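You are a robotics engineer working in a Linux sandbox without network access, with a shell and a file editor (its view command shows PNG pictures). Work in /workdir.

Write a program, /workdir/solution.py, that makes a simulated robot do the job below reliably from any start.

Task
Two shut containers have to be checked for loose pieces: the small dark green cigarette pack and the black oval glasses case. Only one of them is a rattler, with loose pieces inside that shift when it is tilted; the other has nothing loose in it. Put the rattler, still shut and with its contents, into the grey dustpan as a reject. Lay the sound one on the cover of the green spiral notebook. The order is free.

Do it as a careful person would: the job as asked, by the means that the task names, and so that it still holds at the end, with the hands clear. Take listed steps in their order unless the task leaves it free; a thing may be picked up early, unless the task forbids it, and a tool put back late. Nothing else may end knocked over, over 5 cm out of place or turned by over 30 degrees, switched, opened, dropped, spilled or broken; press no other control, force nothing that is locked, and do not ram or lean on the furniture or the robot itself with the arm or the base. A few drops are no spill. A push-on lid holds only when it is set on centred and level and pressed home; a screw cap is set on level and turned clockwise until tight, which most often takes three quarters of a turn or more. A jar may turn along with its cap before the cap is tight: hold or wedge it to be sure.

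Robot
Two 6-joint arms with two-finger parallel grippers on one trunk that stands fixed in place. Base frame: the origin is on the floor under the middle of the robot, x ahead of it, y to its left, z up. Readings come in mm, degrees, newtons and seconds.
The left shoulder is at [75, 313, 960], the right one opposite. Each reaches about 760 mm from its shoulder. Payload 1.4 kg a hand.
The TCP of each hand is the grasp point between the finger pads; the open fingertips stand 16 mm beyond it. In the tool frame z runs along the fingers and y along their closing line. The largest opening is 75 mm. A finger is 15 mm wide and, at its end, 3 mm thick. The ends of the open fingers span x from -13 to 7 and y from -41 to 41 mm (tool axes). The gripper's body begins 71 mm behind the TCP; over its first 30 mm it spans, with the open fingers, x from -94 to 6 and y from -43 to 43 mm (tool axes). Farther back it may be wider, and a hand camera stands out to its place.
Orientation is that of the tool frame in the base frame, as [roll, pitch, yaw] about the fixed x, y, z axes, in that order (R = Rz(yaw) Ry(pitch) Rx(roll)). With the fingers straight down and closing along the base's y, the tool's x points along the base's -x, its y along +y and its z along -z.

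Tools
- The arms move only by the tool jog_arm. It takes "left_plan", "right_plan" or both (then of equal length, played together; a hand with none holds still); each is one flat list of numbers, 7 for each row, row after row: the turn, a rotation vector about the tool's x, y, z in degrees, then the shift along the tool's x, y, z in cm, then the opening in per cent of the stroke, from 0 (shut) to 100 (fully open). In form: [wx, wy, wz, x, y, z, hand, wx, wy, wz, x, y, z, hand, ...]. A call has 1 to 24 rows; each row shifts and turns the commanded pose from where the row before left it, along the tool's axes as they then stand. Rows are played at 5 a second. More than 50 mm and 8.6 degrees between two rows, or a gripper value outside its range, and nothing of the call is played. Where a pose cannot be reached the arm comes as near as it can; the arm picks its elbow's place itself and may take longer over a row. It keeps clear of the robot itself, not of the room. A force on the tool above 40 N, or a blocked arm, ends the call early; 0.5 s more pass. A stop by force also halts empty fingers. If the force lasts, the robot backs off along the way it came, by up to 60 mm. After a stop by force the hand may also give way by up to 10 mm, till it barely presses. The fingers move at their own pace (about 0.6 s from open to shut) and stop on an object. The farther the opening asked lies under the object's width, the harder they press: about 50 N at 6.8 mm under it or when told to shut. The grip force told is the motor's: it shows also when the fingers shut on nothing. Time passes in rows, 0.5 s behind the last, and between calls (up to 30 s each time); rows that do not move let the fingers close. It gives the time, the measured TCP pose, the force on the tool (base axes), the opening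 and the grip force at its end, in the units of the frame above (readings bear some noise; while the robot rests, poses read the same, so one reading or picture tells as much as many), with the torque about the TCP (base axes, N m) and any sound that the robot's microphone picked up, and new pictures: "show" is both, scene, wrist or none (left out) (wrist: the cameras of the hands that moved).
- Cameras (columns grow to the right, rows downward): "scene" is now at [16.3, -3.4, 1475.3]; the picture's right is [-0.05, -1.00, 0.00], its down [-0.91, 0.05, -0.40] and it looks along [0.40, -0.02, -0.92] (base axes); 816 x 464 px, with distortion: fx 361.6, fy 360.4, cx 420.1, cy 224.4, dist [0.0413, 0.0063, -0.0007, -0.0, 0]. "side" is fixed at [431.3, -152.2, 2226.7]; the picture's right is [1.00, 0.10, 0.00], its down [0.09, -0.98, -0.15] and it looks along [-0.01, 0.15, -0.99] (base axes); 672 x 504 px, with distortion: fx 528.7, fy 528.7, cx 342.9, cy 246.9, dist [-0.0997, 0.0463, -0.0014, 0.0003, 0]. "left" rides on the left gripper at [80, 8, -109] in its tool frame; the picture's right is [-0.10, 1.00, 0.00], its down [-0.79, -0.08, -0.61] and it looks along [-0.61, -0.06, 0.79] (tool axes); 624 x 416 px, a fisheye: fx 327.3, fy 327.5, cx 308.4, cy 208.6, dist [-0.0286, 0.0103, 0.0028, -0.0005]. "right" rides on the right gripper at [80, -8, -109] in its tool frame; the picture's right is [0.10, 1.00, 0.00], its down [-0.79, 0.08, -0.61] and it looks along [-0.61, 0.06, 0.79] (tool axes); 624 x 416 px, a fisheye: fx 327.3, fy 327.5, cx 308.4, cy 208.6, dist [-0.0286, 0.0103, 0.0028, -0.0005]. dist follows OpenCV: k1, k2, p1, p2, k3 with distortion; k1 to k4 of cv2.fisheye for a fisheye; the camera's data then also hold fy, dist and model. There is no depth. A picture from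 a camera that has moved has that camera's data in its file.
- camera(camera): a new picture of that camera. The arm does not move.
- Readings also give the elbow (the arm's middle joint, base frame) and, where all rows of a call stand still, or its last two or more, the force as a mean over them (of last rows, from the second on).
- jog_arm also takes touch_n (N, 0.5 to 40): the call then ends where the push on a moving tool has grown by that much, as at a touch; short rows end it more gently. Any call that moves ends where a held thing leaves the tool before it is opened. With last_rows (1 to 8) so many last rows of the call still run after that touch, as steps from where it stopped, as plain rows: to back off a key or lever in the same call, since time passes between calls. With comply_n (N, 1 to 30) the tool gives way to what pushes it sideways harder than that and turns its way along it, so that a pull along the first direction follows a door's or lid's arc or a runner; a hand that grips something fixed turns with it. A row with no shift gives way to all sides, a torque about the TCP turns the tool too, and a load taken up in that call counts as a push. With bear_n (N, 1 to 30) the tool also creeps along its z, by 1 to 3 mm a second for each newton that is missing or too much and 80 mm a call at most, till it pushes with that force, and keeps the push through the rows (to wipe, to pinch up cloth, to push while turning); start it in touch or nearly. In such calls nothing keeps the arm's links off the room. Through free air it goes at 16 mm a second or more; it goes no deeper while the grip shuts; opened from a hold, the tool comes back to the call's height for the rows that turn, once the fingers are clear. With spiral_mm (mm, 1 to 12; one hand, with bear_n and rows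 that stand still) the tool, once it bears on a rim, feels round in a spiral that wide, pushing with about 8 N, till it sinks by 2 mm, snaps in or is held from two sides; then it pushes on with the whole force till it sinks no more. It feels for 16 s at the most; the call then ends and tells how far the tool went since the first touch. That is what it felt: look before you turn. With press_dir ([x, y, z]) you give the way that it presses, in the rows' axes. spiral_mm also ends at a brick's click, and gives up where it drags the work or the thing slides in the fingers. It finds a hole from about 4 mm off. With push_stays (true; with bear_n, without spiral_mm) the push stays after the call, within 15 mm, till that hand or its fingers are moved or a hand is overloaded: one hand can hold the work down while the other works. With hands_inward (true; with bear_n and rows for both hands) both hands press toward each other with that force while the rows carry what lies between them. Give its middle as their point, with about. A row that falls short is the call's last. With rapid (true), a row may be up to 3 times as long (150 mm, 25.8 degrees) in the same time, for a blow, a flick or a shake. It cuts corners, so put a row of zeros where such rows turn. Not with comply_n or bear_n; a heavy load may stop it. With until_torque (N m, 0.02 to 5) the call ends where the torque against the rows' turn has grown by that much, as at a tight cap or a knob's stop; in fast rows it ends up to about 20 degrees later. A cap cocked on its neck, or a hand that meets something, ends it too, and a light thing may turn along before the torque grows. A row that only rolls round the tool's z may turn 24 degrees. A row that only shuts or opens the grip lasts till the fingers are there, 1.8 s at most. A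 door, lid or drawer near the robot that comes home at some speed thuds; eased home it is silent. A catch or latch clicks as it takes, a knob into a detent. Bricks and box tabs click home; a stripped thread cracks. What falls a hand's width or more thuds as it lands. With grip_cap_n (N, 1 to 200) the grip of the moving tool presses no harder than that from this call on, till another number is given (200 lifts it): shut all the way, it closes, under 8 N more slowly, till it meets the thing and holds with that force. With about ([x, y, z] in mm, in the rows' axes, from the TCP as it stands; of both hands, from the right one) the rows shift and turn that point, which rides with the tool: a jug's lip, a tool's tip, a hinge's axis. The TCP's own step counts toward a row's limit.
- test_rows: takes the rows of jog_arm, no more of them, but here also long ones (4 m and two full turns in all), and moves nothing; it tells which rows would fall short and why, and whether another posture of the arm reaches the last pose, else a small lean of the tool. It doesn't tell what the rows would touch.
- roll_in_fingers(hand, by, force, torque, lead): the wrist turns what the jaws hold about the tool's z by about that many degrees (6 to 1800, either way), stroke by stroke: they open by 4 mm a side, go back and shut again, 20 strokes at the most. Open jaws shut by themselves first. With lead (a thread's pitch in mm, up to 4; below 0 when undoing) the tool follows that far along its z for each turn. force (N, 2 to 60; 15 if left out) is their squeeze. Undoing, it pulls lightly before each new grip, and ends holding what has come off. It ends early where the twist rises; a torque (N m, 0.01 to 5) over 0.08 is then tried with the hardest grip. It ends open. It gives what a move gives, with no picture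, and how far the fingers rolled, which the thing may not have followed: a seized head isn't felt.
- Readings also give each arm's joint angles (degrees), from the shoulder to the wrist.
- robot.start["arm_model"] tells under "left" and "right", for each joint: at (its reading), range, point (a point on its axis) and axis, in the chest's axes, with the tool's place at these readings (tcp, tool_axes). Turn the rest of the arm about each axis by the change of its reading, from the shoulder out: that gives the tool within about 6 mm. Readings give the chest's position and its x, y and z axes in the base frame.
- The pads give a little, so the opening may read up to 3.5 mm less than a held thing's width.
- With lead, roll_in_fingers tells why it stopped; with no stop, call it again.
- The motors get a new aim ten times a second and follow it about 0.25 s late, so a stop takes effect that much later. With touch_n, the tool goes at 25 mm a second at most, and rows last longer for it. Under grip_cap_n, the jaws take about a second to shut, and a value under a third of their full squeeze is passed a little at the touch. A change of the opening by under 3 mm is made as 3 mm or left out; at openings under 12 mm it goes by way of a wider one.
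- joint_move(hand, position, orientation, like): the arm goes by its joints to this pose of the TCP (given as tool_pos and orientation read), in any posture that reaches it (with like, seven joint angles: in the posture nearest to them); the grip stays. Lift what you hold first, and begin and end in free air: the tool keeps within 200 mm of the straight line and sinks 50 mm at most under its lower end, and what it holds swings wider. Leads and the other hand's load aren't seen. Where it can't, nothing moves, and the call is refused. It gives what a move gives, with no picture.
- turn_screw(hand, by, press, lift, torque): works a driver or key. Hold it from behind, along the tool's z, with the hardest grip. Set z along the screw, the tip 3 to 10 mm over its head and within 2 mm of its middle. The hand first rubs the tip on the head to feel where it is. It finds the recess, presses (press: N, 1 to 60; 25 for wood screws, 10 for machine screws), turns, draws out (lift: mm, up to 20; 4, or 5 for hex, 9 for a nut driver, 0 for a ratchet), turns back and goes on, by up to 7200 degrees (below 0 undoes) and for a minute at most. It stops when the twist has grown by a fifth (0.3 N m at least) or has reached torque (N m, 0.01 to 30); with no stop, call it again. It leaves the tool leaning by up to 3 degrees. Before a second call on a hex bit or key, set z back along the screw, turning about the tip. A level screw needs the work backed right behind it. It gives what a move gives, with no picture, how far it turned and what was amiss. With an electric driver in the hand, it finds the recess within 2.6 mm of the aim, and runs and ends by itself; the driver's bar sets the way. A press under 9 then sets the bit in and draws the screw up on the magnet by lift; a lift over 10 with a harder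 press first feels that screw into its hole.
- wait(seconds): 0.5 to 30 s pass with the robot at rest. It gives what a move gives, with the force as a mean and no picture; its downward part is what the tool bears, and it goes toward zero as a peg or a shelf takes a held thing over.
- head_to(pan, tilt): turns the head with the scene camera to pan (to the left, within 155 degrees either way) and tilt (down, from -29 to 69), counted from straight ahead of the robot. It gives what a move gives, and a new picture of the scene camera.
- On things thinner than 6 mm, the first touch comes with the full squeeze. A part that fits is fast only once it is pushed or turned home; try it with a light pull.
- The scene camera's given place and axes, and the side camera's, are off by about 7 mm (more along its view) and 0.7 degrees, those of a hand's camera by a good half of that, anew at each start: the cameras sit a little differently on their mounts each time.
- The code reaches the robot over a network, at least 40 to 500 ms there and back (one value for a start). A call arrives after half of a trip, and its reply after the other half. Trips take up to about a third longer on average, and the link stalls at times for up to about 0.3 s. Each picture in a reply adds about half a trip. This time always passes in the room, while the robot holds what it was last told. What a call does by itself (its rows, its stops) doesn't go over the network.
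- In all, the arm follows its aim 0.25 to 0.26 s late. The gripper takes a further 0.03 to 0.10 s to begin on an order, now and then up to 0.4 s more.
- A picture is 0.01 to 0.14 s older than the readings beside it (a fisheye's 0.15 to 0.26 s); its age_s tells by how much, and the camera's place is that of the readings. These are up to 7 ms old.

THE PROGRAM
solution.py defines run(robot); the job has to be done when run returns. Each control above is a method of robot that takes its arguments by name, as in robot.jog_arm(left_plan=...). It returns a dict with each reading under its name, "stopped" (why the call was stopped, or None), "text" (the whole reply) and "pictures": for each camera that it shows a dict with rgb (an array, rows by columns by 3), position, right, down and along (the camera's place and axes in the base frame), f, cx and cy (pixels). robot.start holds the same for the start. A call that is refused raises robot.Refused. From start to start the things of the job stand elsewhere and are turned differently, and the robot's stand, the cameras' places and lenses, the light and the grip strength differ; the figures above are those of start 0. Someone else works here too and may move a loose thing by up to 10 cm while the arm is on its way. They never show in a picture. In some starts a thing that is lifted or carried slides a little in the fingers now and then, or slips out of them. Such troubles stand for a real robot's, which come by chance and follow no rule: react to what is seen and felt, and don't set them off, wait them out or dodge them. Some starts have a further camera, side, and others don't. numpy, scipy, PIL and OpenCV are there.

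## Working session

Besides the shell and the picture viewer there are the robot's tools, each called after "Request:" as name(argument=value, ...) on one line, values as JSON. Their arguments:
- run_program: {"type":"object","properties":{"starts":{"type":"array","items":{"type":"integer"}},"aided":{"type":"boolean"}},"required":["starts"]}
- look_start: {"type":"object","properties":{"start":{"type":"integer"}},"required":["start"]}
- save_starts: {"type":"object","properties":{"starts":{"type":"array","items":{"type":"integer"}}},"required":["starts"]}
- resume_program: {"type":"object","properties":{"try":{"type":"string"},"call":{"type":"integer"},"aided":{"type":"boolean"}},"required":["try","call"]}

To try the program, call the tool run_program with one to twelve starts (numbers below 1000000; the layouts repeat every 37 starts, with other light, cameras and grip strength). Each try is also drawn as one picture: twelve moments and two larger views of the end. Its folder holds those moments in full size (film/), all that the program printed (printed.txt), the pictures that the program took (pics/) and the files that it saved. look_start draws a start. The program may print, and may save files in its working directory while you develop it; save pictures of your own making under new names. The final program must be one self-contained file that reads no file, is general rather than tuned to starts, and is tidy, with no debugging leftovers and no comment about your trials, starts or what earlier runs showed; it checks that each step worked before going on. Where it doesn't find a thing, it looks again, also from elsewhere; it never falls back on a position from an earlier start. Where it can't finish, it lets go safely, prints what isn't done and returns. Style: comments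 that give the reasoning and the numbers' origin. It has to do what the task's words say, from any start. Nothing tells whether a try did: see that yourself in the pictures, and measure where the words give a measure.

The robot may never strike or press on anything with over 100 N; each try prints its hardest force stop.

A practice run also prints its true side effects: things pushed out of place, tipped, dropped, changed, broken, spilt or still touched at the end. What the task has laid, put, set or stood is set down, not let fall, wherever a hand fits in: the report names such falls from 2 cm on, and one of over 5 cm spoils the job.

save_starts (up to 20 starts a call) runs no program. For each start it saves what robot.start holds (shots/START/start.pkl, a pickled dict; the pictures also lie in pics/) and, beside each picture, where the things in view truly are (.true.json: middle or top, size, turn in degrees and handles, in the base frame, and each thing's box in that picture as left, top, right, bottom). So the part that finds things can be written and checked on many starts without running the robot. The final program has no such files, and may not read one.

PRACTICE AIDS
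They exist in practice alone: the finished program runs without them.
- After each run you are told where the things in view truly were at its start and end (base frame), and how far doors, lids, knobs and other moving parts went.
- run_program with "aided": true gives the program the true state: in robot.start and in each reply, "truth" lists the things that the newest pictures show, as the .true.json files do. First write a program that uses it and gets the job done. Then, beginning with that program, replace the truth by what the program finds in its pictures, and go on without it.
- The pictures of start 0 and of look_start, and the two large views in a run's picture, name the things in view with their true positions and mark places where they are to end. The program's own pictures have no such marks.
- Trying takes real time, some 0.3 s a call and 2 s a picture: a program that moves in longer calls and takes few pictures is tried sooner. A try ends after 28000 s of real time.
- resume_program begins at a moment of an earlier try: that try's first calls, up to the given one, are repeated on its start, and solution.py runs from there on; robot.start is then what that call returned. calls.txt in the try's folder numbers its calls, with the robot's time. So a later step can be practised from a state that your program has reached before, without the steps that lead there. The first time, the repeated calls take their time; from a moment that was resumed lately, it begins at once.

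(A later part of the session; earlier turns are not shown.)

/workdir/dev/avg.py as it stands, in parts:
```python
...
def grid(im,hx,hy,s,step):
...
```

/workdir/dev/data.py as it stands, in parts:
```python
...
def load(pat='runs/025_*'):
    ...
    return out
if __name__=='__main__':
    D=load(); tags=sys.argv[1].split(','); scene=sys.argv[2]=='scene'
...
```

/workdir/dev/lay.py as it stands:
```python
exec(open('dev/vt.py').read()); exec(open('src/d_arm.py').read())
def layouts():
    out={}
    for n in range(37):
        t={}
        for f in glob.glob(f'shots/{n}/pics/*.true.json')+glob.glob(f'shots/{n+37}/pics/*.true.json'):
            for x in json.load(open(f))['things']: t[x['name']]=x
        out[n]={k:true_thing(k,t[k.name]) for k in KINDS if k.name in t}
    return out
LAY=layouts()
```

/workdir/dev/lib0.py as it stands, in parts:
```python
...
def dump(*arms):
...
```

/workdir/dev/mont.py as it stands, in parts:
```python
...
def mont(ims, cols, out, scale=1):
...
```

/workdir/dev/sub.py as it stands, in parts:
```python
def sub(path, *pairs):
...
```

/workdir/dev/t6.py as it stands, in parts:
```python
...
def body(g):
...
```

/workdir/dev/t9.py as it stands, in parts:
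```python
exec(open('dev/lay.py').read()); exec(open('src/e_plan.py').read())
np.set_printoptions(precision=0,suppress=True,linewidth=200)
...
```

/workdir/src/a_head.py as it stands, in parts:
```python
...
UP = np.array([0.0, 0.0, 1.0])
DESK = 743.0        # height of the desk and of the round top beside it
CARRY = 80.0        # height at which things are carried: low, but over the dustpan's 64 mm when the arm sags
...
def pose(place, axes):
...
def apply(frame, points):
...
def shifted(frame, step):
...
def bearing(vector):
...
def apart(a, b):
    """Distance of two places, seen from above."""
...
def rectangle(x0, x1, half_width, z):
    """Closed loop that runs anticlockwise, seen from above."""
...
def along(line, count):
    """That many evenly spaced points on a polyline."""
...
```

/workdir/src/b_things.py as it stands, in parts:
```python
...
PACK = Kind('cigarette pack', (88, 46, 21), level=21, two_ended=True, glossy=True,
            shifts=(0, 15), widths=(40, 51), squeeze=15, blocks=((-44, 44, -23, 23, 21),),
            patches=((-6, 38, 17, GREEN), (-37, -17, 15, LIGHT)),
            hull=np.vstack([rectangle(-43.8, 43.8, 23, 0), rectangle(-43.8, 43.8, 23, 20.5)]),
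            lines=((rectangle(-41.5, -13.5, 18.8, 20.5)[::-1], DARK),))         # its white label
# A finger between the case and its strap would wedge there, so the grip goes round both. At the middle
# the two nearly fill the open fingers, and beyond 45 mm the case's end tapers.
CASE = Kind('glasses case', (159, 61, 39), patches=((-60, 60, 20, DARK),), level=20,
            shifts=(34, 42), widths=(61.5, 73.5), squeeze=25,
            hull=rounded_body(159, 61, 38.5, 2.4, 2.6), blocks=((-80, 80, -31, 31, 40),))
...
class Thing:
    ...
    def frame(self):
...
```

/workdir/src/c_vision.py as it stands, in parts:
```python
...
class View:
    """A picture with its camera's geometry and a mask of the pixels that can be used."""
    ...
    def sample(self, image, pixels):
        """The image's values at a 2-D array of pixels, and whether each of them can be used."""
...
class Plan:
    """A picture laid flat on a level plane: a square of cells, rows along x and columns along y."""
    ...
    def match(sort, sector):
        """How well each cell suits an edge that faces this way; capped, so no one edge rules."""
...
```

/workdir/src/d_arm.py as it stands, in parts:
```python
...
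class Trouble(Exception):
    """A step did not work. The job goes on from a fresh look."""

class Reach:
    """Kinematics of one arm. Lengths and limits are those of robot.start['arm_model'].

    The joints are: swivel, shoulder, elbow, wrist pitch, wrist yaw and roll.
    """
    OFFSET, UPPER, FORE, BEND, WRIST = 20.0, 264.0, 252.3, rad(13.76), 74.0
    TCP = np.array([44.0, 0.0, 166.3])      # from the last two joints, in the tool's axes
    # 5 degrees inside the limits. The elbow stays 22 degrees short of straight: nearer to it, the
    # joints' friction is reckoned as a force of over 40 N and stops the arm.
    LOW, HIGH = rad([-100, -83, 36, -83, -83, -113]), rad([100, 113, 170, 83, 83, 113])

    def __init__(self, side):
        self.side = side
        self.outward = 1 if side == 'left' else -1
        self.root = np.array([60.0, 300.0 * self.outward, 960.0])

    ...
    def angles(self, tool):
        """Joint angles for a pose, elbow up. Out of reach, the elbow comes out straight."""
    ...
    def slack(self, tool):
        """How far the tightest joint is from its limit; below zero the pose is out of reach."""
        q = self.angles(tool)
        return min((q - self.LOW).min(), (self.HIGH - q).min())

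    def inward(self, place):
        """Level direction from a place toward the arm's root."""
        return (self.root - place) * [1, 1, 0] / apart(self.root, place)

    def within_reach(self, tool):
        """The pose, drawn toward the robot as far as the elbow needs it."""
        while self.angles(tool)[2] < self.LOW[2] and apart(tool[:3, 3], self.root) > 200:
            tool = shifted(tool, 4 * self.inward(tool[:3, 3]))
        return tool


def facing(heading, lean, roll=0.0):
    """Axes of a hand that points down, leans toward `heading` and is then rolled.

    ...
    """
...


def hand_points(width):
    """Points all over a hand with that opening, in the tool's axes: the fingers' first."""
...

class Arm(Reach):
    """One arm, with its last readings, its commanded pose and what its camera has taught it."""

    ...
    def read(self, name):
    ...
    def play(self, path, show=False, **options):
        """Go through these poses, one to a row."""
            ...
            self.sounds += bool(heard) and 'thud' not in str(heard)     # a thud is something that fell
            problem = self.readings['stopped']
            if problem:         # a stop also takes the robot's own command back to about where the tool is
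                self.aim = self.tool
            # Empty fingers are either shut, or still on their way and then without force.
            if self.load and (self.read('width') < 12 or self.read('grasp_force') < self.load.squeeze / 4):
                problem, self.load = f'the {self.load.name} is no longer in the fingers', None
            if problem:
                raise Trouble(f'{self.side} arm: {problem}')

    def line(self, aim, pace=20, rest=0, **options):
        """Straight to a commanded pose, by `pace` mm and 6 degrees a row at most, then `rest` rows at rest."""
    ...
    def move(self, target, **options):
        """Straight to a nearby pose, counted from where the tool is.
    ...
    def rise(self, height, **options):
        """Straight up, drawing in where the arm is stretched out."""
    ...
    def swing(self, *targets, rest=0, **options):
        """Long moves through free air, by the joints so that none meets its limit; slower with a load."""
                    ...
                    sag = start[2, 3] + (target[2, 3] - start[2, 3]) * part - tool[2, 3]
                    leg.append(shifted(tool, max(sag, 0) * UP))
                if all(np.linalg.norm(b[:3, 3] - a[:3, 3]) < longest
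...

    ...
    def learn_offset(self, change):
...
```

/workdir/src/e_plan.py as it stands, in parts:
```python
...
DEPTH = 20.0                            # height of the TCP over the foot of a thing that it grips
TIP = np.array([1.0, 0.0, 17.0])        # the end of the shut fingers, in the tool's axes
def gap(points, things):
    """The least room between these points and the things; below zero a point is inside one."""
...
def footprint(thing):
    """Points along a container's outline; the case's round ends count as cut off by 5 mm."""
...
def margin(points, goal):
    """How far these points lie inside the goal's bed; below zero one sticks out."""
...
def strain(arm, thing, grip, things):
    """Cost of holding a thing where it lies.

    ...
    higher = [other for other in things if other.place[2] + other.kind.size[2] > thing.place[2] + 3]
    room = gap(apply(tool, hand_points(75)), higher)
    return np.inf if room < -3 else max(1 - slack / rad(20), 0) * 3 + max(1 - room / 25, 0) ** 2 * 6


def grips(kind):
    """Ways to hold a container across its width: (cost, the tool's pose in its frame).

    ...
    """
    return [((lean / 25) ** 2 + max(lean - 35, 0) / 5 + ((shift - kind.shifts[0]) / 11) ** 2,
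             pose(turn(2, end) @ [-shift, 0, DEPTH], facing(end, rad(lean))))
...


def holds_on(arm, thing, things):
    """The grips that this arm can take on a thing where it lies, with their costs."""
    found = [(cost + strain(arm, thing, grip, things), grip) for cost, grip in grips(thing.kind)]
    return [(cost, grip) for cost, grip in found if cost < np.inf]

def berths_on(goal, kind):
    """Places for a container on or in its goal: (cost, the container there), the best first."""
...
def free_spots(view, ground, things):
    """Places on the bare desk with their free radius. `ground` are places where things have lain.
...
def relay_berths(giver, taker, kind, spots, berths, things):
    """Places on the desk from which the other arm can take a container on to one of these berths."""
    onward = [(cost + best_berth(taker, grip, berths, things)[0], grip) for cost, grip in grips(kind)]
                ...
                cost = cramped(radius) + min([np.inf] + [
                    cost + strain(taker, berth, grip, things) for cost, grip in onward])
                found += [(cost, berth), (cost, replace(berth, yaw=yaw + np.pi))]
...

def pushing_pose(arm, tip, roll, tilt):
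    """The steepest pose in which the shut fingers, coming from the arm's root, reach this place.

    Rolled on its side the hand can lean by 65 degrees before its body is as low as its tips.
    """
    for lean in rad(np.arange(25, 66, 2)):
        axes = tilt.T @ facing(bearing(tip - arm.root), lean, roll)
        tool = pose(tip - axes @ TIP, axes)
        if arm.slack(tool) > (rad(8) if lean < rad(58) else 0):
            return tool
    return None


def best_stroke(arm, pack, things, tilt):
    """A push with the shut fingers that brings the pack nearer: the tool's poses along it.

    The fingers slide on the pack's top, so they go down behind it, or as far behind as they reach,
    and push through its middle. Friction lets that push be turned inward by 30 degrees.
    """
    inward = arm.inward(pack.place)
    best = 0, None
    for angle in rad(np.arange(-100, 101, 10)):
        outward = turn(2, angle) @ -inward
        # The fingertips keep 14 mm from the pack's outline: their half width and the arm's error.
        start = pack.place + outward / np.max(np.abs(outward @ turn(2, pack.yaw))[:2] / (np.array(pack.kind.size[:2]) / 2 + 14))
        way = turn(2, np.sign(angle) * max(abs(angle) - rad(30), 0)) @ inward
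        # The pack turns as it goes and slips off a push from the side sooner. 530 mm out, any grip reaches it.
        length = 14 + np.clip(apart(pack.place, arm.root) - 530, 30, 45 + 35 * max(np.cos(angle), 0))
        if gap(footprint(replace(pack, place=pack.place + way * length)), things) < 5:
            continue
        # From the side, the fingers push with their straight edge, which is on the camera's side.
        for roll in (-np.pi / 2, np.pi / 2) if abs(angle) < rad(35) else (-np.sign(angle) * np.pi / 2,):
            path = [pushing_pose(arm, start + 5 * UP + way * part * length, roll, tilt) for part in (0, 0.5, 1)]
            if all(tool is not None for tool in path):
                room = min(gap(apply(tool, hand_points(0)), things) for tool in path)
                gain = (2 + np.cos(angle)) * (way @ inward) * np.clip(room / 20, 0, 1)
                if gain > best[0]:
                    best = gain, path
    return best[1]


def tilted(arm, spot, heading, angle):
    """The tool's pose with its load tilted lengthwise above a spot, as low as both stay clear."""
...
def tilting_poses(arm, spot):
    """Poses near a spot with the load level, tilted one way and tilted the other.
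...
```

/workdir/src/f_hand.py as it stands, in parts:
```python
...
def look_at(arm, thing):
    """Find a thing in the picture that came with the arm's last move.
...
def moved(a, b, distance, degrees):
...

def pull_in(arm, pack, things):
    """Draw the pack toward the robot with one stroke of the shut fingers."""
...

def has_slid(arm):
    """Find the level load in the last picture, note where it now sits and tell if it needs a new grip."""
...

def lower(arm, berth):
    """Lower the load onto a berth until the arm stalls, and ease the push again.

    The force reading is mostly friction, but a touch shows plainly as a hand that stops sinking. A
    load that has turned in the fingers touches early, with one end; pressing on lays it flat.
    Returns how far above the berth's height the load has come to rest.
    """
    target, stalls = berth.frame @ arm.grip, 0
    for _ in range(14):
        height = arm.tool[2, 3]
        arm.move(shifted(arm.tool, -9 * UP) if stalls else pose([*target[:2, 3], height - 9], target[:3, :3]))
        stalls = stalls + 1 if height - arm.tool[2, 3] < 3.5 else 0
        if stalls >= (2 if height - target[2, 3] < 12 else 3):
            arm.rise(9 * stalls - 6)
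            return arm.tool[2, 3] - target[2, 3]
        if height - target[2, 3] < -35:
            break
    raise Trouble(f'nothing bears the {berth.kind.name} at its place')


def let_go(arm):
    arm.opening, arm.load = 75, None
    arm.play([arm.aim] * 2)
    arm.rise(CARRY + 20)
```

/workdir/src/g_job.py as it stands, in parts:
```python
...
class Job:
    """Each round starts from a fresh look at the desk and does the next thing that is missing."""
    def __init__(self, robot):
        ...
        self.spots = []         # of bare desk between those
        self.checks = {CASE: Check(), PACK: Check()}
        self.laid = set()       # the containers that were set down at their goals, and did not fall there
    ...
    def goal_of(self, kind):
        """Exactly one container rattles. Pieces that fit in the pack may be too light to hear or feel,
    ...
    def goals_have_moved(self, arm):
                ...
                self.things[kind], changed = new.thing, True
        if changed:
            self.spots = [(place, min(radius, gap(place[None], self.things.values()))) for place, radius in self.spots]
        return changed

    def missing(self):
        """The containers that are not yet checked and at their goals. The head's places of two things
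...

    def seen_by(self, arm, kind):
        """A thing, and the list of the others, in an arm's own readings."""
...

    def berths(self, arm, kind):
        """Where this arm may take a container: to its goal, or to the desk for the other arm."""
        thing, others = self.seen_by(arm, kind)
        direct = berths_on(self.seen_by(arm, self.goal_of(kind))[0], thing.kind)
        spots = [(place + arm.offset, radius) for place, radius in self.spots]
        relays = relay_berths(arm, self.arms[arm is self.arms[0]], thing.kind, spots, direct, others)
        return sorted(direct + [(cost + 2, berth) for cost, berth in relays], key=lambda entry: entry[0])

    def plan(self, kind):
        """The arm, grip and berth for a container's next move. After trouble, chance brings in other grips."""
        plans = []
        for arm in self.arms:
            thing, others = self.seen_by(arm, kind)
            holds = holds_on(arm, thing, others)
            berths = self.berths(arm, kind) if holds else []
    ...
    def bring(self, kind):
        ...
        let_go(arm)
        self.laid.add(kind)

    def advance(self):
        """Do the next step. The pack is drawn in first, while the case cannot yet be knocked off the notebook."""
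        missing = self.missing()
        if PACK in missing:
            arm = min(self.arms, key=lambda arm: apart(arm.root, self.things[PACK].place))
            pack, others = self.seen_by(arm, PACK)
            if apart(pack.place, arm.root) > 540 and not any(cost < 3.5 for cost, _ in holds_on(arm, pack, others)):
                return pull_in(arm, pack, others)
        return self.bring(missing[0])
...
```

View /workdir/dev/m1.png

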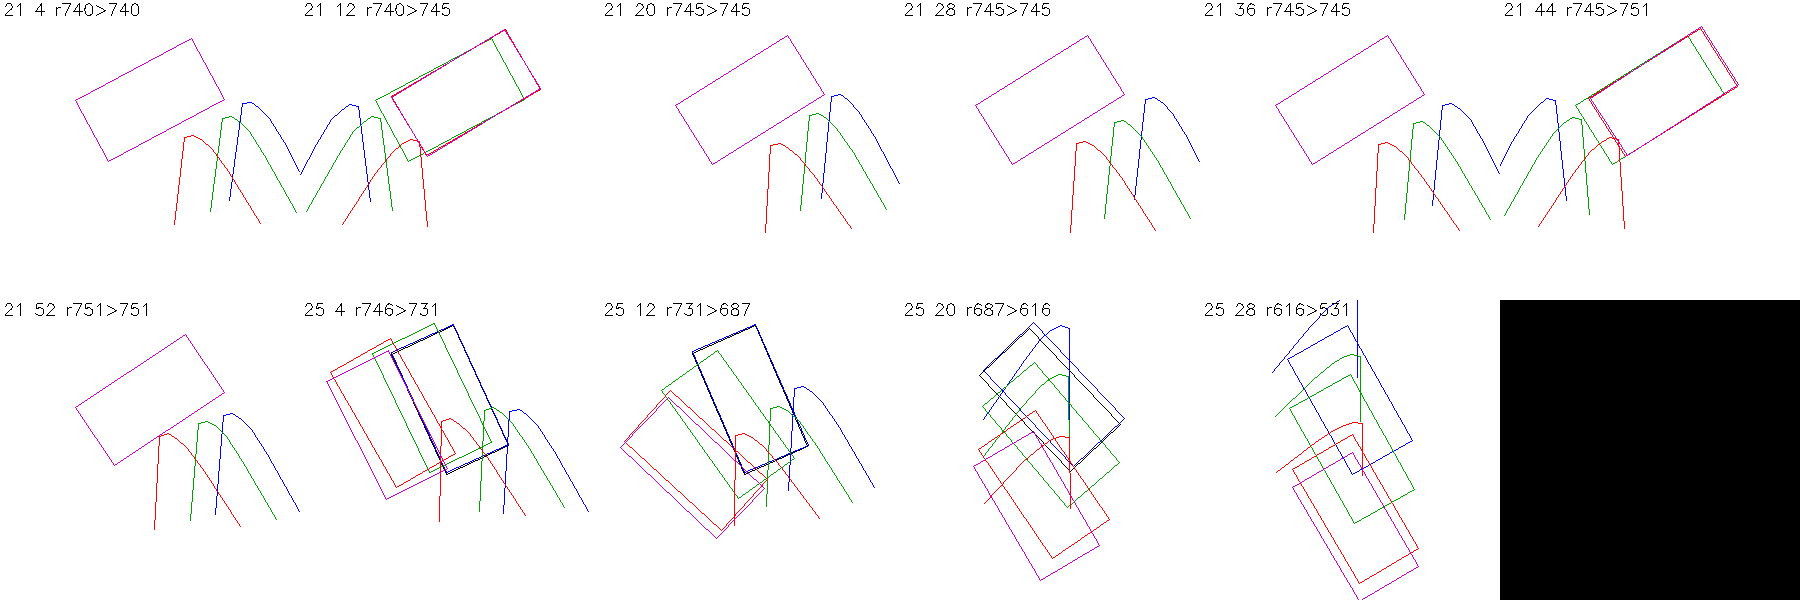

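```bash
cd /workdir; python - <<'E'
import pickle,glob,re,collections
c=collections.Counter()
for f in glob.glob('runs/03[0-5]*/log.pkl'):
    for e in pickle.load(open(f,'rb')):
        t=e['r'].get('text','')
        h=re.sub(r'-?\d+(\.\d+)?','#',t.split('\n')[0])[:230]
        if e['call']=='jog_arm': c[h]+=1
for k,v in c.most_common(12): print(v,k)
E
cat > dev/t21.py <<'E'
import numpy as np, time, sys
rad=np.radians
def pushed(starts, ways, cone, c=40, steps=40):
    place, spin, out = np.zeros_like(starts), np.ones_like(starts), []
    for k in range(1, steps+1):
        tip = (starts + 2*k*ways - place) / spin
        contact = np.clip(tip.real, -44, 44) + 1j*np.clip(tip.imag, -23, 23)
        normal, lever, way = np.exp(1j*np.angle(contact - tip)), 1j*contact/c, ways/spin
        stuck = way - lever*(way/lever).real*abs(lever)**2/(1+abs(lever)**2)
        force = normal*np.exp(1j*np.clip(np.angle(stuck/normal), -cone, cone))
        twist = (force*lever.conj()).real
        amount = np.maximum(5 - abs(contact - tip), 0)/np.maximum(((force + lever*twist)/normal).real, .3)
        place = place + spin*force*amount; spin = spin*np.exp(1j*twist*amount/c)
        out.append((place, spin))
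    return np.array(out).swapaxes(0,1)
ring=np.exp(1j*rad(np.arange(0,360,7.5)))
def outline(clear):
    p=np.array([[-44,-23],[44,-23],[44,23],[-44,23],[-44,-23.]])+clear*np.array([[-1,-1],[1,-1],[1,1],[-1,1],[-1,-1]])
    run=np.r_[0,np.cumsum(np.linalg.norm(np.diff(p,axis=0),axis=1))]; at=np.linspace(0,run[-1],61)[:-1]
    return np.interp(at,run,p[:,0])+1j*np.interp(at,run,p[:,1])
S=outline(12); W=np.exp(1j*rad(np.arange(0,360,15)))
S,W=[a.ravel() for a in np.meshgrid(S,W)]; keep=(W/-S).real>0; S,W=S[keep],W[keep]
t0=time.time(); OUT=np.array([pushed(S+e,W,cone) for e in (4,-4,4j,-4j) for cone in (rad(10),rad(35))])[:,:,9::5]; print(len(S),time.time()-t0)
LEN=2*np.arange(1,41)[9::5]
def plan(root,R,w,mix):
    def pot(p,s):
        r=abs(p-root); cos=abs(np.cos(np.angle((p-root)/s)))
        return r+w*cos**2*np.clip((r-R+75)/25,0,1)
    g=pot(0,1)-pot(OUT[:,0],OUT[:,1]); g=mix*g.min(0)+(1-mix)*g.mean(0)-LEN[:,None]*.03
    g[(abs(S-root)>R)|(abs(S+LEN[:,None]*W-root)>R)]=-99
    i,j=np.unravel_index(g.argmax(),g.shape); return S[j],W[j],LEN[i],g.max()
rng=np.random.default_rng(0)
for w in (0,15,30,50):
  for mix in (0,.5):
    res=[]
    for r0 in (735,747,760,770):
        ns=[]
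        for th in np.arange(0,91,15):
          for rep in range(3):
            root=-r0*np.exp(1j*rad(th)); cone=rad(rng.uniform(3,40)); c=rng.uniform(28,49); n=0
            while abs(root)>690 and n<12:
                s,way,L,g=plan(root,762,w,mix); e=rng.normal(0,2.5)+1j*rng.normal(0,2.5)
                p,sp=pushed(np.array([s+e]),np.array([way*np.exp(1j*rng.normal(0,.1))]),cone,c,L//2)[:,-1,0]; root=(root-p)/sp; n+=1
            ns.append(n)
        res.append('%d: %.1f/%d'%(r0,np.mean(ns),max(ns)))
    print(w,mix,res)
E
python dev/t21.py
```

```text
1251 time_s: #
720 0.03713226318359375
0 0 ['735: 1.8/2', '747: 2.5/4', '760: 5.3/12', '770: 9.2/12']
0 0.5 ['735: 1.7/2', '747: 2.7/4', '760: 6.6/12', '770: 9.0/12']
15 0 ['735: 1.6/2', '747: 2.6/4', '760: 6.0/12', '770: 9.3/12']
15 0.5 ['735: 1.8/2', '747: 2.5/4', '760: 5.5/12', '770: 9.4/12']
30 0 ['735: 1.7/2', '747: 2.5/4', '760: 7.0/12', '770: 11.4/12']
30 0.5 ['735: 1.7/2', '747: 2.5/3', '760: 8.0/12', '770: 11.6/12']
50 0 ['735: 1.6/2', '747: 3.6/12', '760: 10.7/12', '770: 12.0/12']
50 0.5 ['735: 1.7/2', '747: 3.4/12', '760: 10.8/12', '770: 12.0/12']
```

```bash
cd /workdir; sed -i 's/return r+w\*cos\*\*2\*np.clip((r-R+75)\/25,0,1)/return r+w*abs(np.arccos(cos)-rad(A))*np.clip((r-R+45)\/25,0,1)/; s/^for w in (0,15,30,50):/for w,A in ((0,0),(10,30),(20,30),(40,30),(10,45),(20,45),(40,45)):/; s/for mix in (0,.5)/for mix in (0,)/; s/print(w,mix,res)/print(w,A,res)/; s/range(3)/range(6)/' dev/t21.py; python dev/t21.py; python - <<'E'
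import pickle,glob,re,collections
c=collections.Counter()
for f in glob.glob('/workdir/runs/03[0-5]*/log.pkl'):
    for e in pickle.load(open(f,'rb')):
        for t in e['r'].get('text','').split('\n'):
            if e['call']=='jog_arm' and not re.match(r'(left_|right_|time_s|chest|head|pictures|truth)',t): c[re.sub(r'-?\d+(\.\d+)?','#',t)[:250]]+=1
for k,v in c.most_common(12): print(v,k)
E
```

```text
720 0.040296316146850586
0 0 ['735: 1.8/3', '747: 2.4/7', '760: 6.0/12', '770: 9.1/12']
10 30 ['735: 1.7/2', '747: 2.5/4', '760: 4.9/12', '770: 8.6/12']
20 30 ['735: 1.7/3', '747: 2.6/4', '760: 5.0/12', '770: 8.0/12']
40 30 ['735: 1.7/3', '747: 2.5/5', '760: 5.1/12', '770: 8.6/12']
10 45 ['735: 1.7/4', '747: 2.5/4', '760: 5.1/12', '770: 9.0/12']
20 45 ['735: 1.7/3', '747: 2.7/12', '760: 4.4/12', '770: 9.6/12']
40 45 ['735: 1.7/3', '747: 2.4/4', '760: 7.5/12', '770: 11.4/12']
1124 left joints allow a turn about the tool's z of: [#, #]
127 right joints allow a turn about the tool's z of: [#, #]
30 left hand out of reach, approached as far as the arm can: row # (row #: the arm would meet the robot's body; short by # mm and # degrees)
14 right hand out of reach, approached as far as the arm can: row # (row #: joint # at its end (# is at the shoulder); short by # mm and # degrees)
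5 stopped in row # (left hand): the held thing left the tool; the commanded pose is now the measured one
5 left hand out of reach, approached as far as the arm can: row # (row #: joint # at its end (# is at the shoulder); short by # mm and # degrees)
4 left hand out of reach, approached as far as the arm can: row # (row #: the arm would meet the other arm; short by # mm and # degrees)
2 left hand out of reach, approached as far as the arm can: row # (row #: the arm can't take that pose from this posture; short by # mm and # degrees)
2 right hand out of reach, approached as far as the arm can: row # (row #: the arm would meet the robot's body; short by # mm and # degrees)
2 stops so far: #, the hardest at # N
1 left hand out of reach, approached as far as the arm can: row # (row #: the arm is stretched; short by # mm and # degrees)
1 heard: thud
```

```bash
cd /workdir; mkdir -p dev/v3 && cp src/*.py dev/v3/ && cat > dev/p1.py <<'E'
import sys; sys.path.insert(0,'dev')
from sub import sub
sub('src/b_things.py',
("""# A finger between the case and its strap would wedge there, so the grip goes round both. At the middle
# the two nearly fill the open fingers, and beyond 45 mm the case's end tapers.
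""","""# A finger between the case and its strap would wedge there, so the grip goes round both: 72.5 mm at the middle.
"""),
("shifts=(34, 42), widths","shifts=(5, -5, 22, 38), widths"))
s=open('src/d_arm.py').read()
a=s.index('def facing('); b=s.index('class Arm(')
helpers=s[a:b]; s=s[:a]+s[b:]
s=s.replace('class Reach:',helpers.rstrip('\n')+'''


OPEN_HAND = hand_points(75)


def headroom(tool):
    """How far a hand could sink before it meets the robot's own body.

    That is a wide plate which reaches to x = 165 and z = 865. A steep ramp stands for its front face,
    so that paths climb over it smoothly.
    """
    x, _, z = apply(tool, OPEN_HAND).T
    return (z - 865 + 4 * np.maximum(x - 165, 0)).min()


class Reach:''')
open('src/d_arm.py','w').write(s)
sub('src/d_arm.py',
("""The elbow stays 22 degrees short of straight: nearer to it, the
    # joints' friction""","""The elbow stays 18 degrees short of straight: nearer to it, the
    # joints' friction"""),
("rad([-100, -83, 36,","rad([-100, -83, 32,"),
('''        """How far the tightest joint is from its limit; below zero the pose is out of reach."""
        q = self.angles(tool)
        return min((q - self.LOW).min(), (self.HIGH - q).min())
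''','''        """How far the tightest joint is from its limit; below zero the pose is out of reach.

        Each 4 mm of headroom count as a degree.
        """
        q = self.angles(tool)
        slack = min((q - self.LOW).min(), (self.HIGH - q).min())
        return slack if slack < -0.1 else min(slack, rad(headroom(tool) / 4))
'''),
('''drawn toward the robot as far as the elbow needs it."""''','''drawn in as far as the elbow needs it and raised clear of the robot's body."""'''),
("""            tool = shifted(tool, 4 * self.inward(tool[:3, 3]))
        return tool
""","""            tool = shifted(tool, 2 * self.inward(tool[:3, 3]))
        return shifted(tool, max(-headroom(tool), 0) * UP)
"""),
("""            problem = self.readings['stopped']
            if problem:         # a stop also takes the robot's own command back to about where the tool is
""","""            problem = self.readings['stopped']
            # A row that falls short ends the call too, but does not count as a stop.
            if not problem and ('out of reach' in self.readings['text']
                                or np.linalg.norm(self.tool[:3, 3] - self.aim[:3, 3]) > 50):
                problem = 'it did not get to where it was sent'
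            if problem:         # the robot's own command is then back at about where the tool is
"""),
("leg.append(shifted(tool, max(sag, 0) * UP))","leg.append(shifted(tool, max(sag, -headroom(tool), 0) * UP))"))

s=open('src/e_plan.py').read()
a=s.index('def pushing_pose('); b=s.index('def tilted(')
s=s[:a]+'''def pushing_pose(arm, tip, roll, tilt):
    """The steepest pose in which the shut fingers, coming from the arm's root, reach this place.

    Rolled on its side the hand can lean by 67 degrees before its body is as low as its tips. The
    fingers stand 44 mm off the wrist's axis, so turning them back toward it by 7 degrees adds reach.
    """
    for lean in rad(np.arange(25, 68, 2)):
        axes = tilt.T @ facing(bearing(tip - arm.root) - np.sign(roll) * rad(7), lean, roll)
        tool = pose(tip - axes @ TIP, axes)
        if arm.slack(tool) > (rad(10) if lean < rad(60) else 0):
            return tool
    return None


def pushed(starts, ways, friction):
    """How the pack moves when a fingertip is drawn from each start along its way, 2 mm at a step.

    Places, ways and turns are complex numbers in the frame that the pack has at first. It is slow
    pushing: the tip, 5 mm in radius, slides on the pack where the force would leave the cone of
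    friction, and the desk resists a turn as if all the weight lay 40 mm from the middle.
    Returns the pack's places and turns after each step.
    """
    places, turns = [np.zeros_like(starts)], [np.ones_like(starts)]
    x, y = np.array(PACK.size[:2]) / 2
    for distance in range(2, 82, 2):
        tip, way = (starts + distance * ways - places[-1]) / turns[-1], ways / turns[-1]
        contact = np.clip(tip.real, -x, x) + 1j * np.clip(tip.imag, -y, y)
        normal, lever = np.exp(1j * np.angle(contact - tip)), 1j * contact / 40
        sticking = way - lever * (way * lever.conj()).real / (1 + np.abs(lever) ** 2)
        force = normal * np.exp(1j * np.clip(np.angle(sticking / normal), -friction, friction))
        twist = (force * lever.conj()).real
        amount = np.maximum(5 - np.abs(contact - tip), 0) / np.maximum(((force + lever * twist) / normal).real, 0.3)
        places.append(places[-1] + turns[-1] * force * amount)
        turns.append(turns[-1] * np.exp(1j * twist * amount / 40))
    return np.array([places[1:], turns[1:]])


def best_stroke(arm, pack, things, tilt, chance):
    """A push with the shut fingers that brings the pack nearer: the tool's poses along it.

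    The fingers slide on the pack's top, so they go down behind it, or as far behind as they reach.
    Each stroke is weighed with little and with much friction, and 4 mm off its aim to each side.
    """
    def in_room(point):
        return apply(pack.frame, [point.real, point.imag, 6])       # the tips keep 6 mm over the desk

    def remoteness(place, spin):
        """Beyond 540 mm a grip may not reach. Near the tips' limit it also helps to have the pack turned
        by 30 degrees from the arm: they then reach a side whose push leads inward."""
        distance, askew = np.abs(place - root), np.arccos(np.abs(np.cos(np.angle((place - root) / spin))))
        return np.maximum(distance, 525) + 15 * np.abs(askew - rad(30)) * np.clip((distance - reach + 45) / 25, 0, 1)

    root = complex(*apply(np.linalg.inv(pack.frame), arm.root)[:2])
    reach = next(reach for reach in range(790, 0, -2) if pushing_pose(
        arm, in_room(root - reach * root / abs(root)), np.pi / 2, tilt) is not None)
    # The fingertips go down 13 mm from the pack's outline: their half width and the arm's error.
    ring = along(rectangle(-PACK.size[0] / 2 - 13, PACK.size[0] / 2 + 13, PACK.size[1] / 2 + 13, 0), 61)[1:] @ [1, 1j, 0]
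    starts, ways = (grid.ravel() for grid in np.meshgrid(ring, np.exp(1j * rad(np.arange(0, 360, 15)))))
    places, turns = np.stack([pushed(starts + error, ways, friction)
                              for error in (4, -4, 4j, -4j) for friction in rad([10, 35])], axis=1)
    ends = starts + np.arange(2, 82, 2)[:, None] * ways
    gains = remoteness(0, 1) - remoteness(places, turns).mean(axis=0) - 0.03 * np.abs(ends - starts)
    gains *= chance.uniform(0.85, 1, len(starts))       # so a stroke that did nothing is not simply repeated
    gains[np.maximum(np.abs(starts - root), np.abs(ends - root)) > reach] = 0
    for step, stroke in zip(*np.unravel_index(np.argsort(-gains, axis=None)[:600], gains.shape)):
        start, end = starts[stroke], ends[step, stroke]
        after = Thing(PACK, in_room(places[:, step, stroke].mean()), pack.yaw + np.angle(turns[:, step, stroke].mean()))
        if gains[step, stroke] < 1 or gap(footprint(after), things) < 5:
            continue
        # The fingers push with their straight edge, which is on the camera's side, if there is room for it.
        roll = np.copysign(np.pi / 2, (ways[stroke] / (start - root)).imag)
        for roll in (roll, -roll):
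            path = [pushing_pose(arm, in_room(point), roll, tilt) for point in np.linspace(start, end, 3)]
            if all(tool is not None and gap(apply(tool, hand_points(0)), things) > 8 for tool in path):
                return path
    return None


'''+s[b:]
open('src/e_plan.py','w').write(s)
sub('src/e_plan.py',
("room = gap(apply(tool, hand_points(75)), higher)","room = gap(apply(tool, OPEN_HAND), higher)"),
("((shift - kind.shifts[0]) / 11) ** 2,","(shift / 14) ** 2,"),
('''def holds_on(arm, thing, things):
    """The grips that this arm can take on a thing where it lies, with their costs."""
    found = [(cost + strain(arm, thing, grip, things), grip) for cost, grip in grips(thing.kind)]
''','''def way_in(kind, grip):
    """Where the fingers go down for a grip.

    The case and its strap leave them only 1 mm a side at the middle. So they go down 44 mm from it,
    where the strap is lower, and then glide along to the middle, which centres the case.
    """
    return pose([np.copysign(44, grip[0, 3]), 0, DEPTH + 2], grip[:3, :3]) if kind is CASE else grip


def holds_on(arm, thing, things):
    """The grips that this arm can take on a thing where it lies, with their costs."""
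    found = [(cost + max(strain(arm, thing, tool, things) for tool in (grip, way_in(thing.kind, grip))), grip)
             for cost, grip in grips(thing.kind)]
'''),
('''"""Places on the desk from which the other arm can take a container on to one of these berths."""''',
 '''"""Places on the desk from which the taker, with a grip of its own, can go on to one of these berths."""'''),
("""cost + strain(taker, berth, grip, things) for cost, grip in onward])""",
 """cost + strain(taker, berth, grip, things) for cost, grip in onward])"""))

s=open('src/f_hand.py').read()
a=s.index('def pull_in('); b=s.index('def has_slid(')
s=s[:a]+'''def pull_in(arm, pack, things, chance):
    """Draw the pack toward the robot with one stroke of the shut fingers."""
    # Look from above where the stroke would begin, or from as near to that as the arm gets.
    path = best_stroke(arm, pack, things, np.eye(3), chance) or [
        pose(pack.place, facing(bearing(pack.place - arm.root), rad(60), np.pi / 2))]
    arm.opening = 0
    arm.swing(shifted(path[0], 80 * UP), show=True)
    found, tilt, _ = look_at(arm, pack)
    if moved(found, pack, 50, 25):
        raise Trouble('the pack has been moved')
    arm.learn_offset(found.place - pack.place)
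    pack, things = found, [replace(thing, place=thing.place + found.place - pack.place) for thing in things]
    path = best_stroke(arm, pack, things, tilt, chance)
    if path is None:
        raise Trouble('the fingertips reach no side of the pack')
    # The hand may have to roll over first, which takes its camera underneath.
    arm.swing(shifted(path[0], 80 * UP), shifted(path[0], 38 * UP), show=True)
    found = look_at(arm, pack)[0]
    if moved(found, pack, 15, 12):
        raise Trouble('the pack has been moved')
    path = [shifted(tool, found.place - pack.place) for tool in path]
    # Behind the pack the fingers come to rest on its far edge; the soft arm then presses with about 5 N.
    arm.move(path[0], pace=10)
    lag = np.clip(path[0][2, 3] - arm.tool[2, 3], -8, 8) + arm.aim[2, 3] - path[0][2, 3]
    for tool in path[1:]:
        arm.line(arm.within_reach(shifted(tool, lag * UP)), pace=10)
    arm.rise(CARRY + 40)


def close_in(arm, thing, grip):
    """Bring the open fingers down around a container, looking on the way.

    Returns the container as it was last seen, and the pose that the tool should now have.
    """
    kind, tilt, strap = thing.kind, np.eye(3), 0

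    def backed(distance):
        """That pose, drawn back along the fingers. Case and strap together are centred 5 mm off its axis."""
        tool = thing.frame @ shifted(grip, [0, 5 * np.sign(strap), 0])
        axes = tilt.T @ tool[:3, :3]
        return pose(tool[:3, 3] - distance * axes[:, 2], axes)

    def off(distance):
        """How far the hand is from there: across the thing, and in height."""
        error = arm.tool[:3, 3] - backed(distance)[:3, 3]
        return abs(error @ thing.frame[:3, 1]), error[2]

    arm.opening = 75
    arm.swing(shifted(backed(110), backed(0)[:3, 0] * 15), show=True)
    found, tilt, strap = look_at(arm, thing)
    if moved(found, thing, 60, 25):
        raise Trouble(f'the {kind.name} has been moved')
    arm.learn_offset(found.place - thing.place)
    thing = found
    if arm.slack(backed(0)) < -rad(3):
        raise Trouble(f'the {kind.name} is harder to reach than it seemed')
    # Someone may move it until the last moment, so look twice more; 28 mm back the tips are just above it.
    for distance in (60, 28):
        arm.move(backed(distance), rest=1, show=True)
        found, tilt, side = look_at(arm, thing)
        if moved(found, thing, 18, 12):
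            raise Trouble(f'the {kind.name} has been moved')
        thing, strap = found, strap + side
    for _ in range(3):          # the less room the fingers have, the better they are centred
        if off(28)[0] > (1.8 if kind is CASE else 4.5):
            arm.move(backed(28))
    arm.move(backed(0), pace=8)
    if off(0)[1] > 2.5:
        arm.move(backed(0))
    if off(0)[1] > 9:
        raise Trouble(f'the fingers did not get down beside the {kind.name}')
    return thing, backed(0)


def pick_up(arm, thing, grip):
    """Grip a container and lift it."""
    kind, entry = thing.kind, way_in(thing.kind, grip)
    thing, tool = close_in(arm, thing, entry)
    if entry is not grip:
        tool = shifted(tool, thing.frame[:3, :3] @ (grip - entry)[:3, 3])
        arm.move(tool, pace=8)
        if abs(arm.tool[2, 3] - tool[2, 3]) > 3:
            arm.move(tool)
    arm.opening = 0
    arm.play([arm.aim] * 3, grip_cap_n=kind.squeeze)
    if not kind.widths[0] < arm.read('width') < kind.widths[1]:
        raise Trouble(f'the fingers did not get a square hold on the {kind.name}')
    arm.load, arm.grip, arm.source = kind, np.linalg.inv(thing.frame) @ arm.tool, thing
    arm.rise(CARRY + 15, pace=25)


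'''+s[b:]
a=s.index('def lower('); b=s.index('def let_go(')
s=s[:a]+'''def lower(arm, berth):
    """Lower the load onto a berth until the arm stalls, and ease the push again.

    The force reading is mostly friction, but a touch shows plainly as a hand that sinks by less than
    half of what it is told. A load that has turned in the fingers touches early, with one end; a
    further step lays it flat. Returns how far above the berth's height the load has come to rest.
    """
    target = berth.frame @ arm.grip
    if arm.tool[2, 3] > target[2, 3] + 35:
        arm.move(shifted(target, 22 * UP))
    heights, lag = [arm.tool[2, 3] - target[2, 3]], arm.aim[:3, 3] - arm.tool[:3, 3]
    while heights[-1] > -35 and len(heights) < 15:
        if len(heights) == 1 or heights[-2] - heights[-1] > 6.5:        # still in free air, so steer
            lag = arm.aim[:3, 3] - arm.tool[:3, 3]
            arm.move(shifted(target, (heights[-1] - 9) * UP))
        else:
            arm.rise(-9)
        heights.append(arm.tool[2, 3] - target[2, 3])
        steps = 2 if heights[-1] < 12 else 3
        if len(heights) > steps and heights[-1 - steps] - heights[-1] < 4.5 * steps:
            arm.line(pose(arm.tool[:3, 3] + lag - 2 * UP, arm.aim[:3, :3]))
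            return heights[-1]
    raise Trouble(f'nothing bears the {berth.kind.name} at its place')


'''+s[b:]
open('src/f_hand.py','w').write(s)

s=open('src/g_job.py').read()
a=s.index('    def berths('); b=s.index('    def plan(')
s=s[:a]+'''    def berths(self, arm, kind):
        """Where a container may be taken, in this arm's readings: to its goal, or to the desk, where
        the arm that is nearest to that goal takes it with a new grip. Each such stop costs more."""
        goal = self.things[self.goal_of(kind)]
        if (kind, goal) not in self.known_berths:       # they take a second to work out, while a load may slide
            giver, taker = self.nearest_arm(self.things[kind]), self.nearest_arm(goal)
            direct = berths_on(goal, kind)
            relays = relay_berths(giver, taker, kind, self.spots, direct, [
                thing for key, thing in self.things.items() if key is not kind])
            relays = [(cost + 2 + 2 * self.moves[kind], berth) for cost, berth in relays]
            self.known_berths[kind, goal] = sorted(direct + relays, key=lambda entry: entry[0])
        return [(cost, replace(berth, place=berth.place + arm.offset)) for cost, berth in self.known_berths[kind, goal]]

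'''+s[b:]
open('src/g_job.py','w').write(s)
sub('src/g_job.py',
("""        self.checks = {""","""        self.known_berths = {}  # by container and goal, for as long as the things lie as they do
        self.moves = {CASE: 0, PACK: 0}
        self.checks = {"""),
("""        if changed:
""","""        if changed:
            self.known_berths.clear()
"""),
("""    def seen_by(""","""    def nearest_arm(self, thing):
        return min(self.arms, key=lambda arm: apart(arm.root, thing.place))

    def seen_by("""),
("""        self.laid.add(kind)
""","""        self.laid.add(kind)
        self.moves[kind] += 1
"""),
("""The pack is drawn in first, while the case cannot yet be knocked off the notebook.""","""A pack beyond a good grip's reach is drawn in first: the low hand needs the room
        that the case would take up on the notebook."""),
("arm = min(self.arms, key=lambda arm: apart(arm.root, self.things[PACK].place))","arm = self.nearest_arm(self.things[PACK])"),
("pull_in(arm, pack, others)","pull_in(arm, pack, others, self.chance)"))
E
python dev/p1.py && dev/build.sh dev/tail.py && cat > dev/t22.py <<'E'
# offline: plans for all layouts with a fake robot
import sys,pickle,time; sys.path.insert(0,'dev')
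exec(open('dev/lay.py').read())
for f in 'e_plan f_hand g_job'.split(): exec(open(f'src/{f}.py').read())
np.set_printoptions(precision=0,suppress=True,linewidth=200)
def gd(g): return 'l%.0f s%.0f'%(np.degrees(np.arccos(-g[2,2])),np.hypot(g[0,3],g[1,3]))
class R: pass
for n in (map(int,sys.argv[1:]) if sys.argv[1:] else range(37)):
    r=R(); r.start=pickle.load(open(f'shots/{n}/start.pkl','rb')); J=Job(r); J.things=dict(LAY[n]); J.ground=[t.place for t in J.things.values()]
    v=View(r.start['pictures']['scene']); out=[]; t0=time.process_time()
    for it in range(9):
        J.spots=free_spots(v,J.ground,J.things.values()); J.known_berths.clear()
        arm=J.nearest_arm(J.things[PACK]); pack,oth=J.seen_by(arm,PACK); m=J.missing()
        if not m: break
        if PACK in m and apart(pack.place,arm.root)>540 and not any(c<3.5 for c,_ in holds_on(arm,pack,oth)):
            p=best_stroke(arm,pack,oth,np.eye(3),J.chance)
            if p is None: out.append('NOSTROKE'); break
            a,b=[complex(*apply(np.linalg.inv(pack.frame)@T,TIP)[:2]) for T in (p[0],p[2])]
            pl,sp=pushed(np.array([a]),np.array([(b-a)/abs(b-a)]),rad(25))[:,int(round(abs(b-a)/2))-1,0]
            J.things[PACK]=Thing(PACK,apply(pack.frame,[pl.real,pl.imag,0]),pack.yaw+np.angle(sp)); out.append('%.0f'%apart(J.things[PACK].place,arm.root)); continue
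        k=m[0]
        try: arm,g,b=J.plan(k)
        except Trouble as e: out.append('FAIL '+k.name); break
        oth=J.seen_by(arm,k)[1]; mg=margin(footprint(b),J.things[J.goal_of(k)])
        out.append('%s%s %s %.1f/%.1f %s'%(k.name[0].upper(),arm.side[0],gd(g),strain(arm,J.things[k],g,oth),strain(arm,b,g,oth),'m%.0f'%mg if mg>-20 else str(b.place[:2])))
        if not J.checks[k].done:
            arm.grip,arm.load=g,k; arm.aim=shifted(J.things[k].frame@g,80*UP)
            try: tilting_poses(arm,.3*J.things[k].place+.7*b.place)
            except Trouble as e: out.append('NOTILT')
        J.things[k]=b; J.checks[k].shifts=[0]; J.laid.add(k); J.moves[k]+=1; J.ground.append(b.place)
    print(n,'|'.join(out),'%.0fs'%(time.process_time()-t0),flush=True)
E
python dev/t22.py
```

```text
0 Gl l40 s5 0.0/0.8 m-3|Cl l35 s0 0.0/0.0 m40 1s
1 645|574|521|Gr l35 s5 0.0/0.0 m30|Cl l20 s0 1.7/0.0 [ 420. -100.]|Cr l10 s0 0.0/0.2 m49 2s
2 648|582|519|Gl l28 s5 0.0/0.0 m30|Cl l20 s0 0.7/0.0 [ 360. -140.]|Cr l10 s0 0.0/0.2 m49 2s
3 615|543|Gl l20 s5 0.0/0.0 m30|Cl l40 s0 0.2/0.6 m33 1s
4 519|Gl l20 s5 1.8/0.0 m30|Cl l45 s15 1.7/1.6 m33 1s
5 Gl l20 s5 0.0/0.0 m30|Cl l45 s15 0.0/1.6 m33 1s
6 Gl l35 s5 0.2/0.0 m30|Cl l40 s15 0.0/2.6 m32 1s
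7 544|519|Gl l28 s5 0.2/1.1 m30|Cl l45 s15 0.0/7.7 m14 1s
8 597|534|Gl l10 s5 0.0/0.0 m30|Cl l45 s15 0.0/1.5 m33 2s
9 652|589|522|Gl l0 s5 0.0/0.0 m30|Cl l0 s0 1.0/0.0 [420. 220.]|Cr l40 s0 0.5/0.4 m45 2s
10 559|Gl l20 s5 0.0/0.3 m30|Cl l45 s15 0.0/1.6 m33 1s
11 Gl l0 s5 0.0/0.0 m30|Cl l45 s15 0.0/3.3 m33 1s
12 Gl l10 s5 0.0/0.4 m30|Cl l40 s15 0.0/1.1 m32 1s
13 521|Gl l10 s5 0.0/0.0 m30|Cl l35 s15 0.0/0.0 m32 1s
14 618|546|Gl l35 s5 0.0/0.0 m30|Cl l45 s15 0.0/8.6 m14 1s
15 637|567|521|Gl l28 s5 0.0/0.2 m30|Cl l28 s15 4.1/4.5 m4 2s
16 Gl l28 s5 0.8/0.3 m30|Cl l28 s0 0.0/0.0 [420. 180.]|Cr l45 s0 0.0/5.8 m-1 4s
17 Gl l0 s5 0.0/0.0 m30|Cl l35 s15 0.0/1.5 m32 1s
18 541|519|Gl l40 s5 0.0/0.6 m30|Cl l20 s0 0.0/0.0 [480.  80.]|Cr l28 s0 0.0/0.0 m49 2s
19 603|532|Gl l20 s5 0.0/0.0 m30|Cl l35 s0 1.2/0.2 m35 1s
20 645|578|Gl l10 s22 1.9/0.8 m30|Cl l35 s15 0.0/0.4 m32 2s
21 717|669|601|Gl l28 s5 0.0/0.1 m30|Cl l35 s0 0.7/0.0 [380. 180.]|Cr l28 s0 0.0/0.0 m49 3s
22 617|Gl l35 s5 0.0/0.1 m30|Cl l35 s0 0.8/0.0 [ 320. -100.]|Cr l10 s0 0.0/0.2 m49 3s
23 609|Gr l20 s5 0.0/0.1 m30|Cl l35 s0 0.1/0.0 [ 320. -140.]|Cr l10 s0 0.0/0.2 m49 2s
24 595|Gl l0 s5 0.0/0.0 m30|Cl l35 s0 0.0/0.0 [ 360. -200.]|Cr l10 s0 0.0/0.2 m49 2s
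25 720|675|604|Gl l0 s5 0.0/0.1 m30|Cl l45 s15 0.0/7.7 m14 1s
26 Gl l0 s5 0.0/0.0 m30|Cl l40 s15 0.0/1.6 m32 1s
27 709|647|577|520|Gl l20 s5 0.0/0.0 m30|Cl l35 s0 0.0/0.0 [ 400. -200.]|Cr l10 s0 0.0/0.2 m49 2s
28 607|540|Gl l0 s5 0.0/0.0 m30|Cl l40 s0 0.0/0.6 m33 1s
29 625|554|520|Gl l40 s5 0.0/1.6 m30|Cl l20 s0 1.4/0.0 [460.  20.]|Cr l20 s0 0.0/0.0 m47 2s
30 728|673|607|544|Gl l20 s5 0.0/0.0 m30|Cl l40 s15 0.0/1.6 m32 1s
31 598|Gl l0 s5 0.0/0.0 m30|Cl l35 s15 0.0/0.0 m32 1s
32 569|Gl l10 s5 0.0/0.0 m30|Cl l40 s15 0.0/2.3 m32 1s
33 520|Gl l20 s5 0.0/0.0 m30|Cl l35 s0 0.0/1.9 m33 1s
34 735|696|625|Gl l20 s5 0.0/0.0 m30|Cl l35 s0 1.9/0.6 [520. 200.]|Cr l45 s15 4.7/0.0 m33 2s
35 712|681|624|562|515|Gl l40 s5 0.1/0.0 m26|Cl l20 s0 0.0/0.0 [500. 180.]|Cr l40 s15 0.9/0.4 m47 2s
36 535|Gl l10 s5 0.0/0.0 m30|Cl l28 s0 0.5/0.0 [400. 240.]|Cr l40 s15 0.0/0.4 m47 2s
```

```bash
cd /workdir
cat > dev/t23.py <<'E'
import sys,pickle,time; sys.path.insert(0,'dev')
exec(open('dev/lay.py').read())
for f in 'e_plan f_hand g_job'.split(): exec(open(f'src/{f}.py').read())
def surveys():
    out={int(d['start']):d['pic'] for d in load() if d['tag']=='survey'}
    for f in sorted(glob.glob('runs/03[0-9]*/log.pkl')+glob.glob('runs/04[0-9]*/log.pkl')):
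        n=int(f.split('start')[1].split('/')[0])%37
        if n not in out:
            for e in pickle.load(open(f,'rb')):
                if e['call']=='head_to': out[n]=e['r']['pictures']['scene']; break
    return out
if __name__=='__main__':
    SV=surveys(); pickle.dump(SV,open('dev/surveys.pkl','wb')); print(sorted(SV)); ims=[]
    for n in map(int,sys.argv[1:]):
        v=View(SV[n]); T=LAY[n]; sp=free_spots(v,[t.place for t in T.values()],T.values())
        P=Plan(v,np.array([520.,150,DESK]),460,2.)
        im=v.sample(np.ascontiguousarray(SV[n]['rgb'][:,:,::-1]),P.pixels)[0][::-1,::-1].copy()
        px=lambda p:(int((610-p[1])/2),int((980-p[0])/2))
        for p,r in sp: cv2.circle(im,px(p),2,(0,0,255) if r<60 else (0,255,255) if r<80 else (0,255,0) if r<110 else (255,0,0),-1)
        cv2.putText(im,str(n),(5,450),0,.7,(0,255,255),2); ims.append(im)
    mont(ims,4,'dev/m1.png')
E
python dev/t23.py 0 5 14 16 25 34 8 3
```

```text
[0, 1, 3, 4, 5, 8, 9, 12, 14, 16, 18, 19, 21, 25, 34]
```

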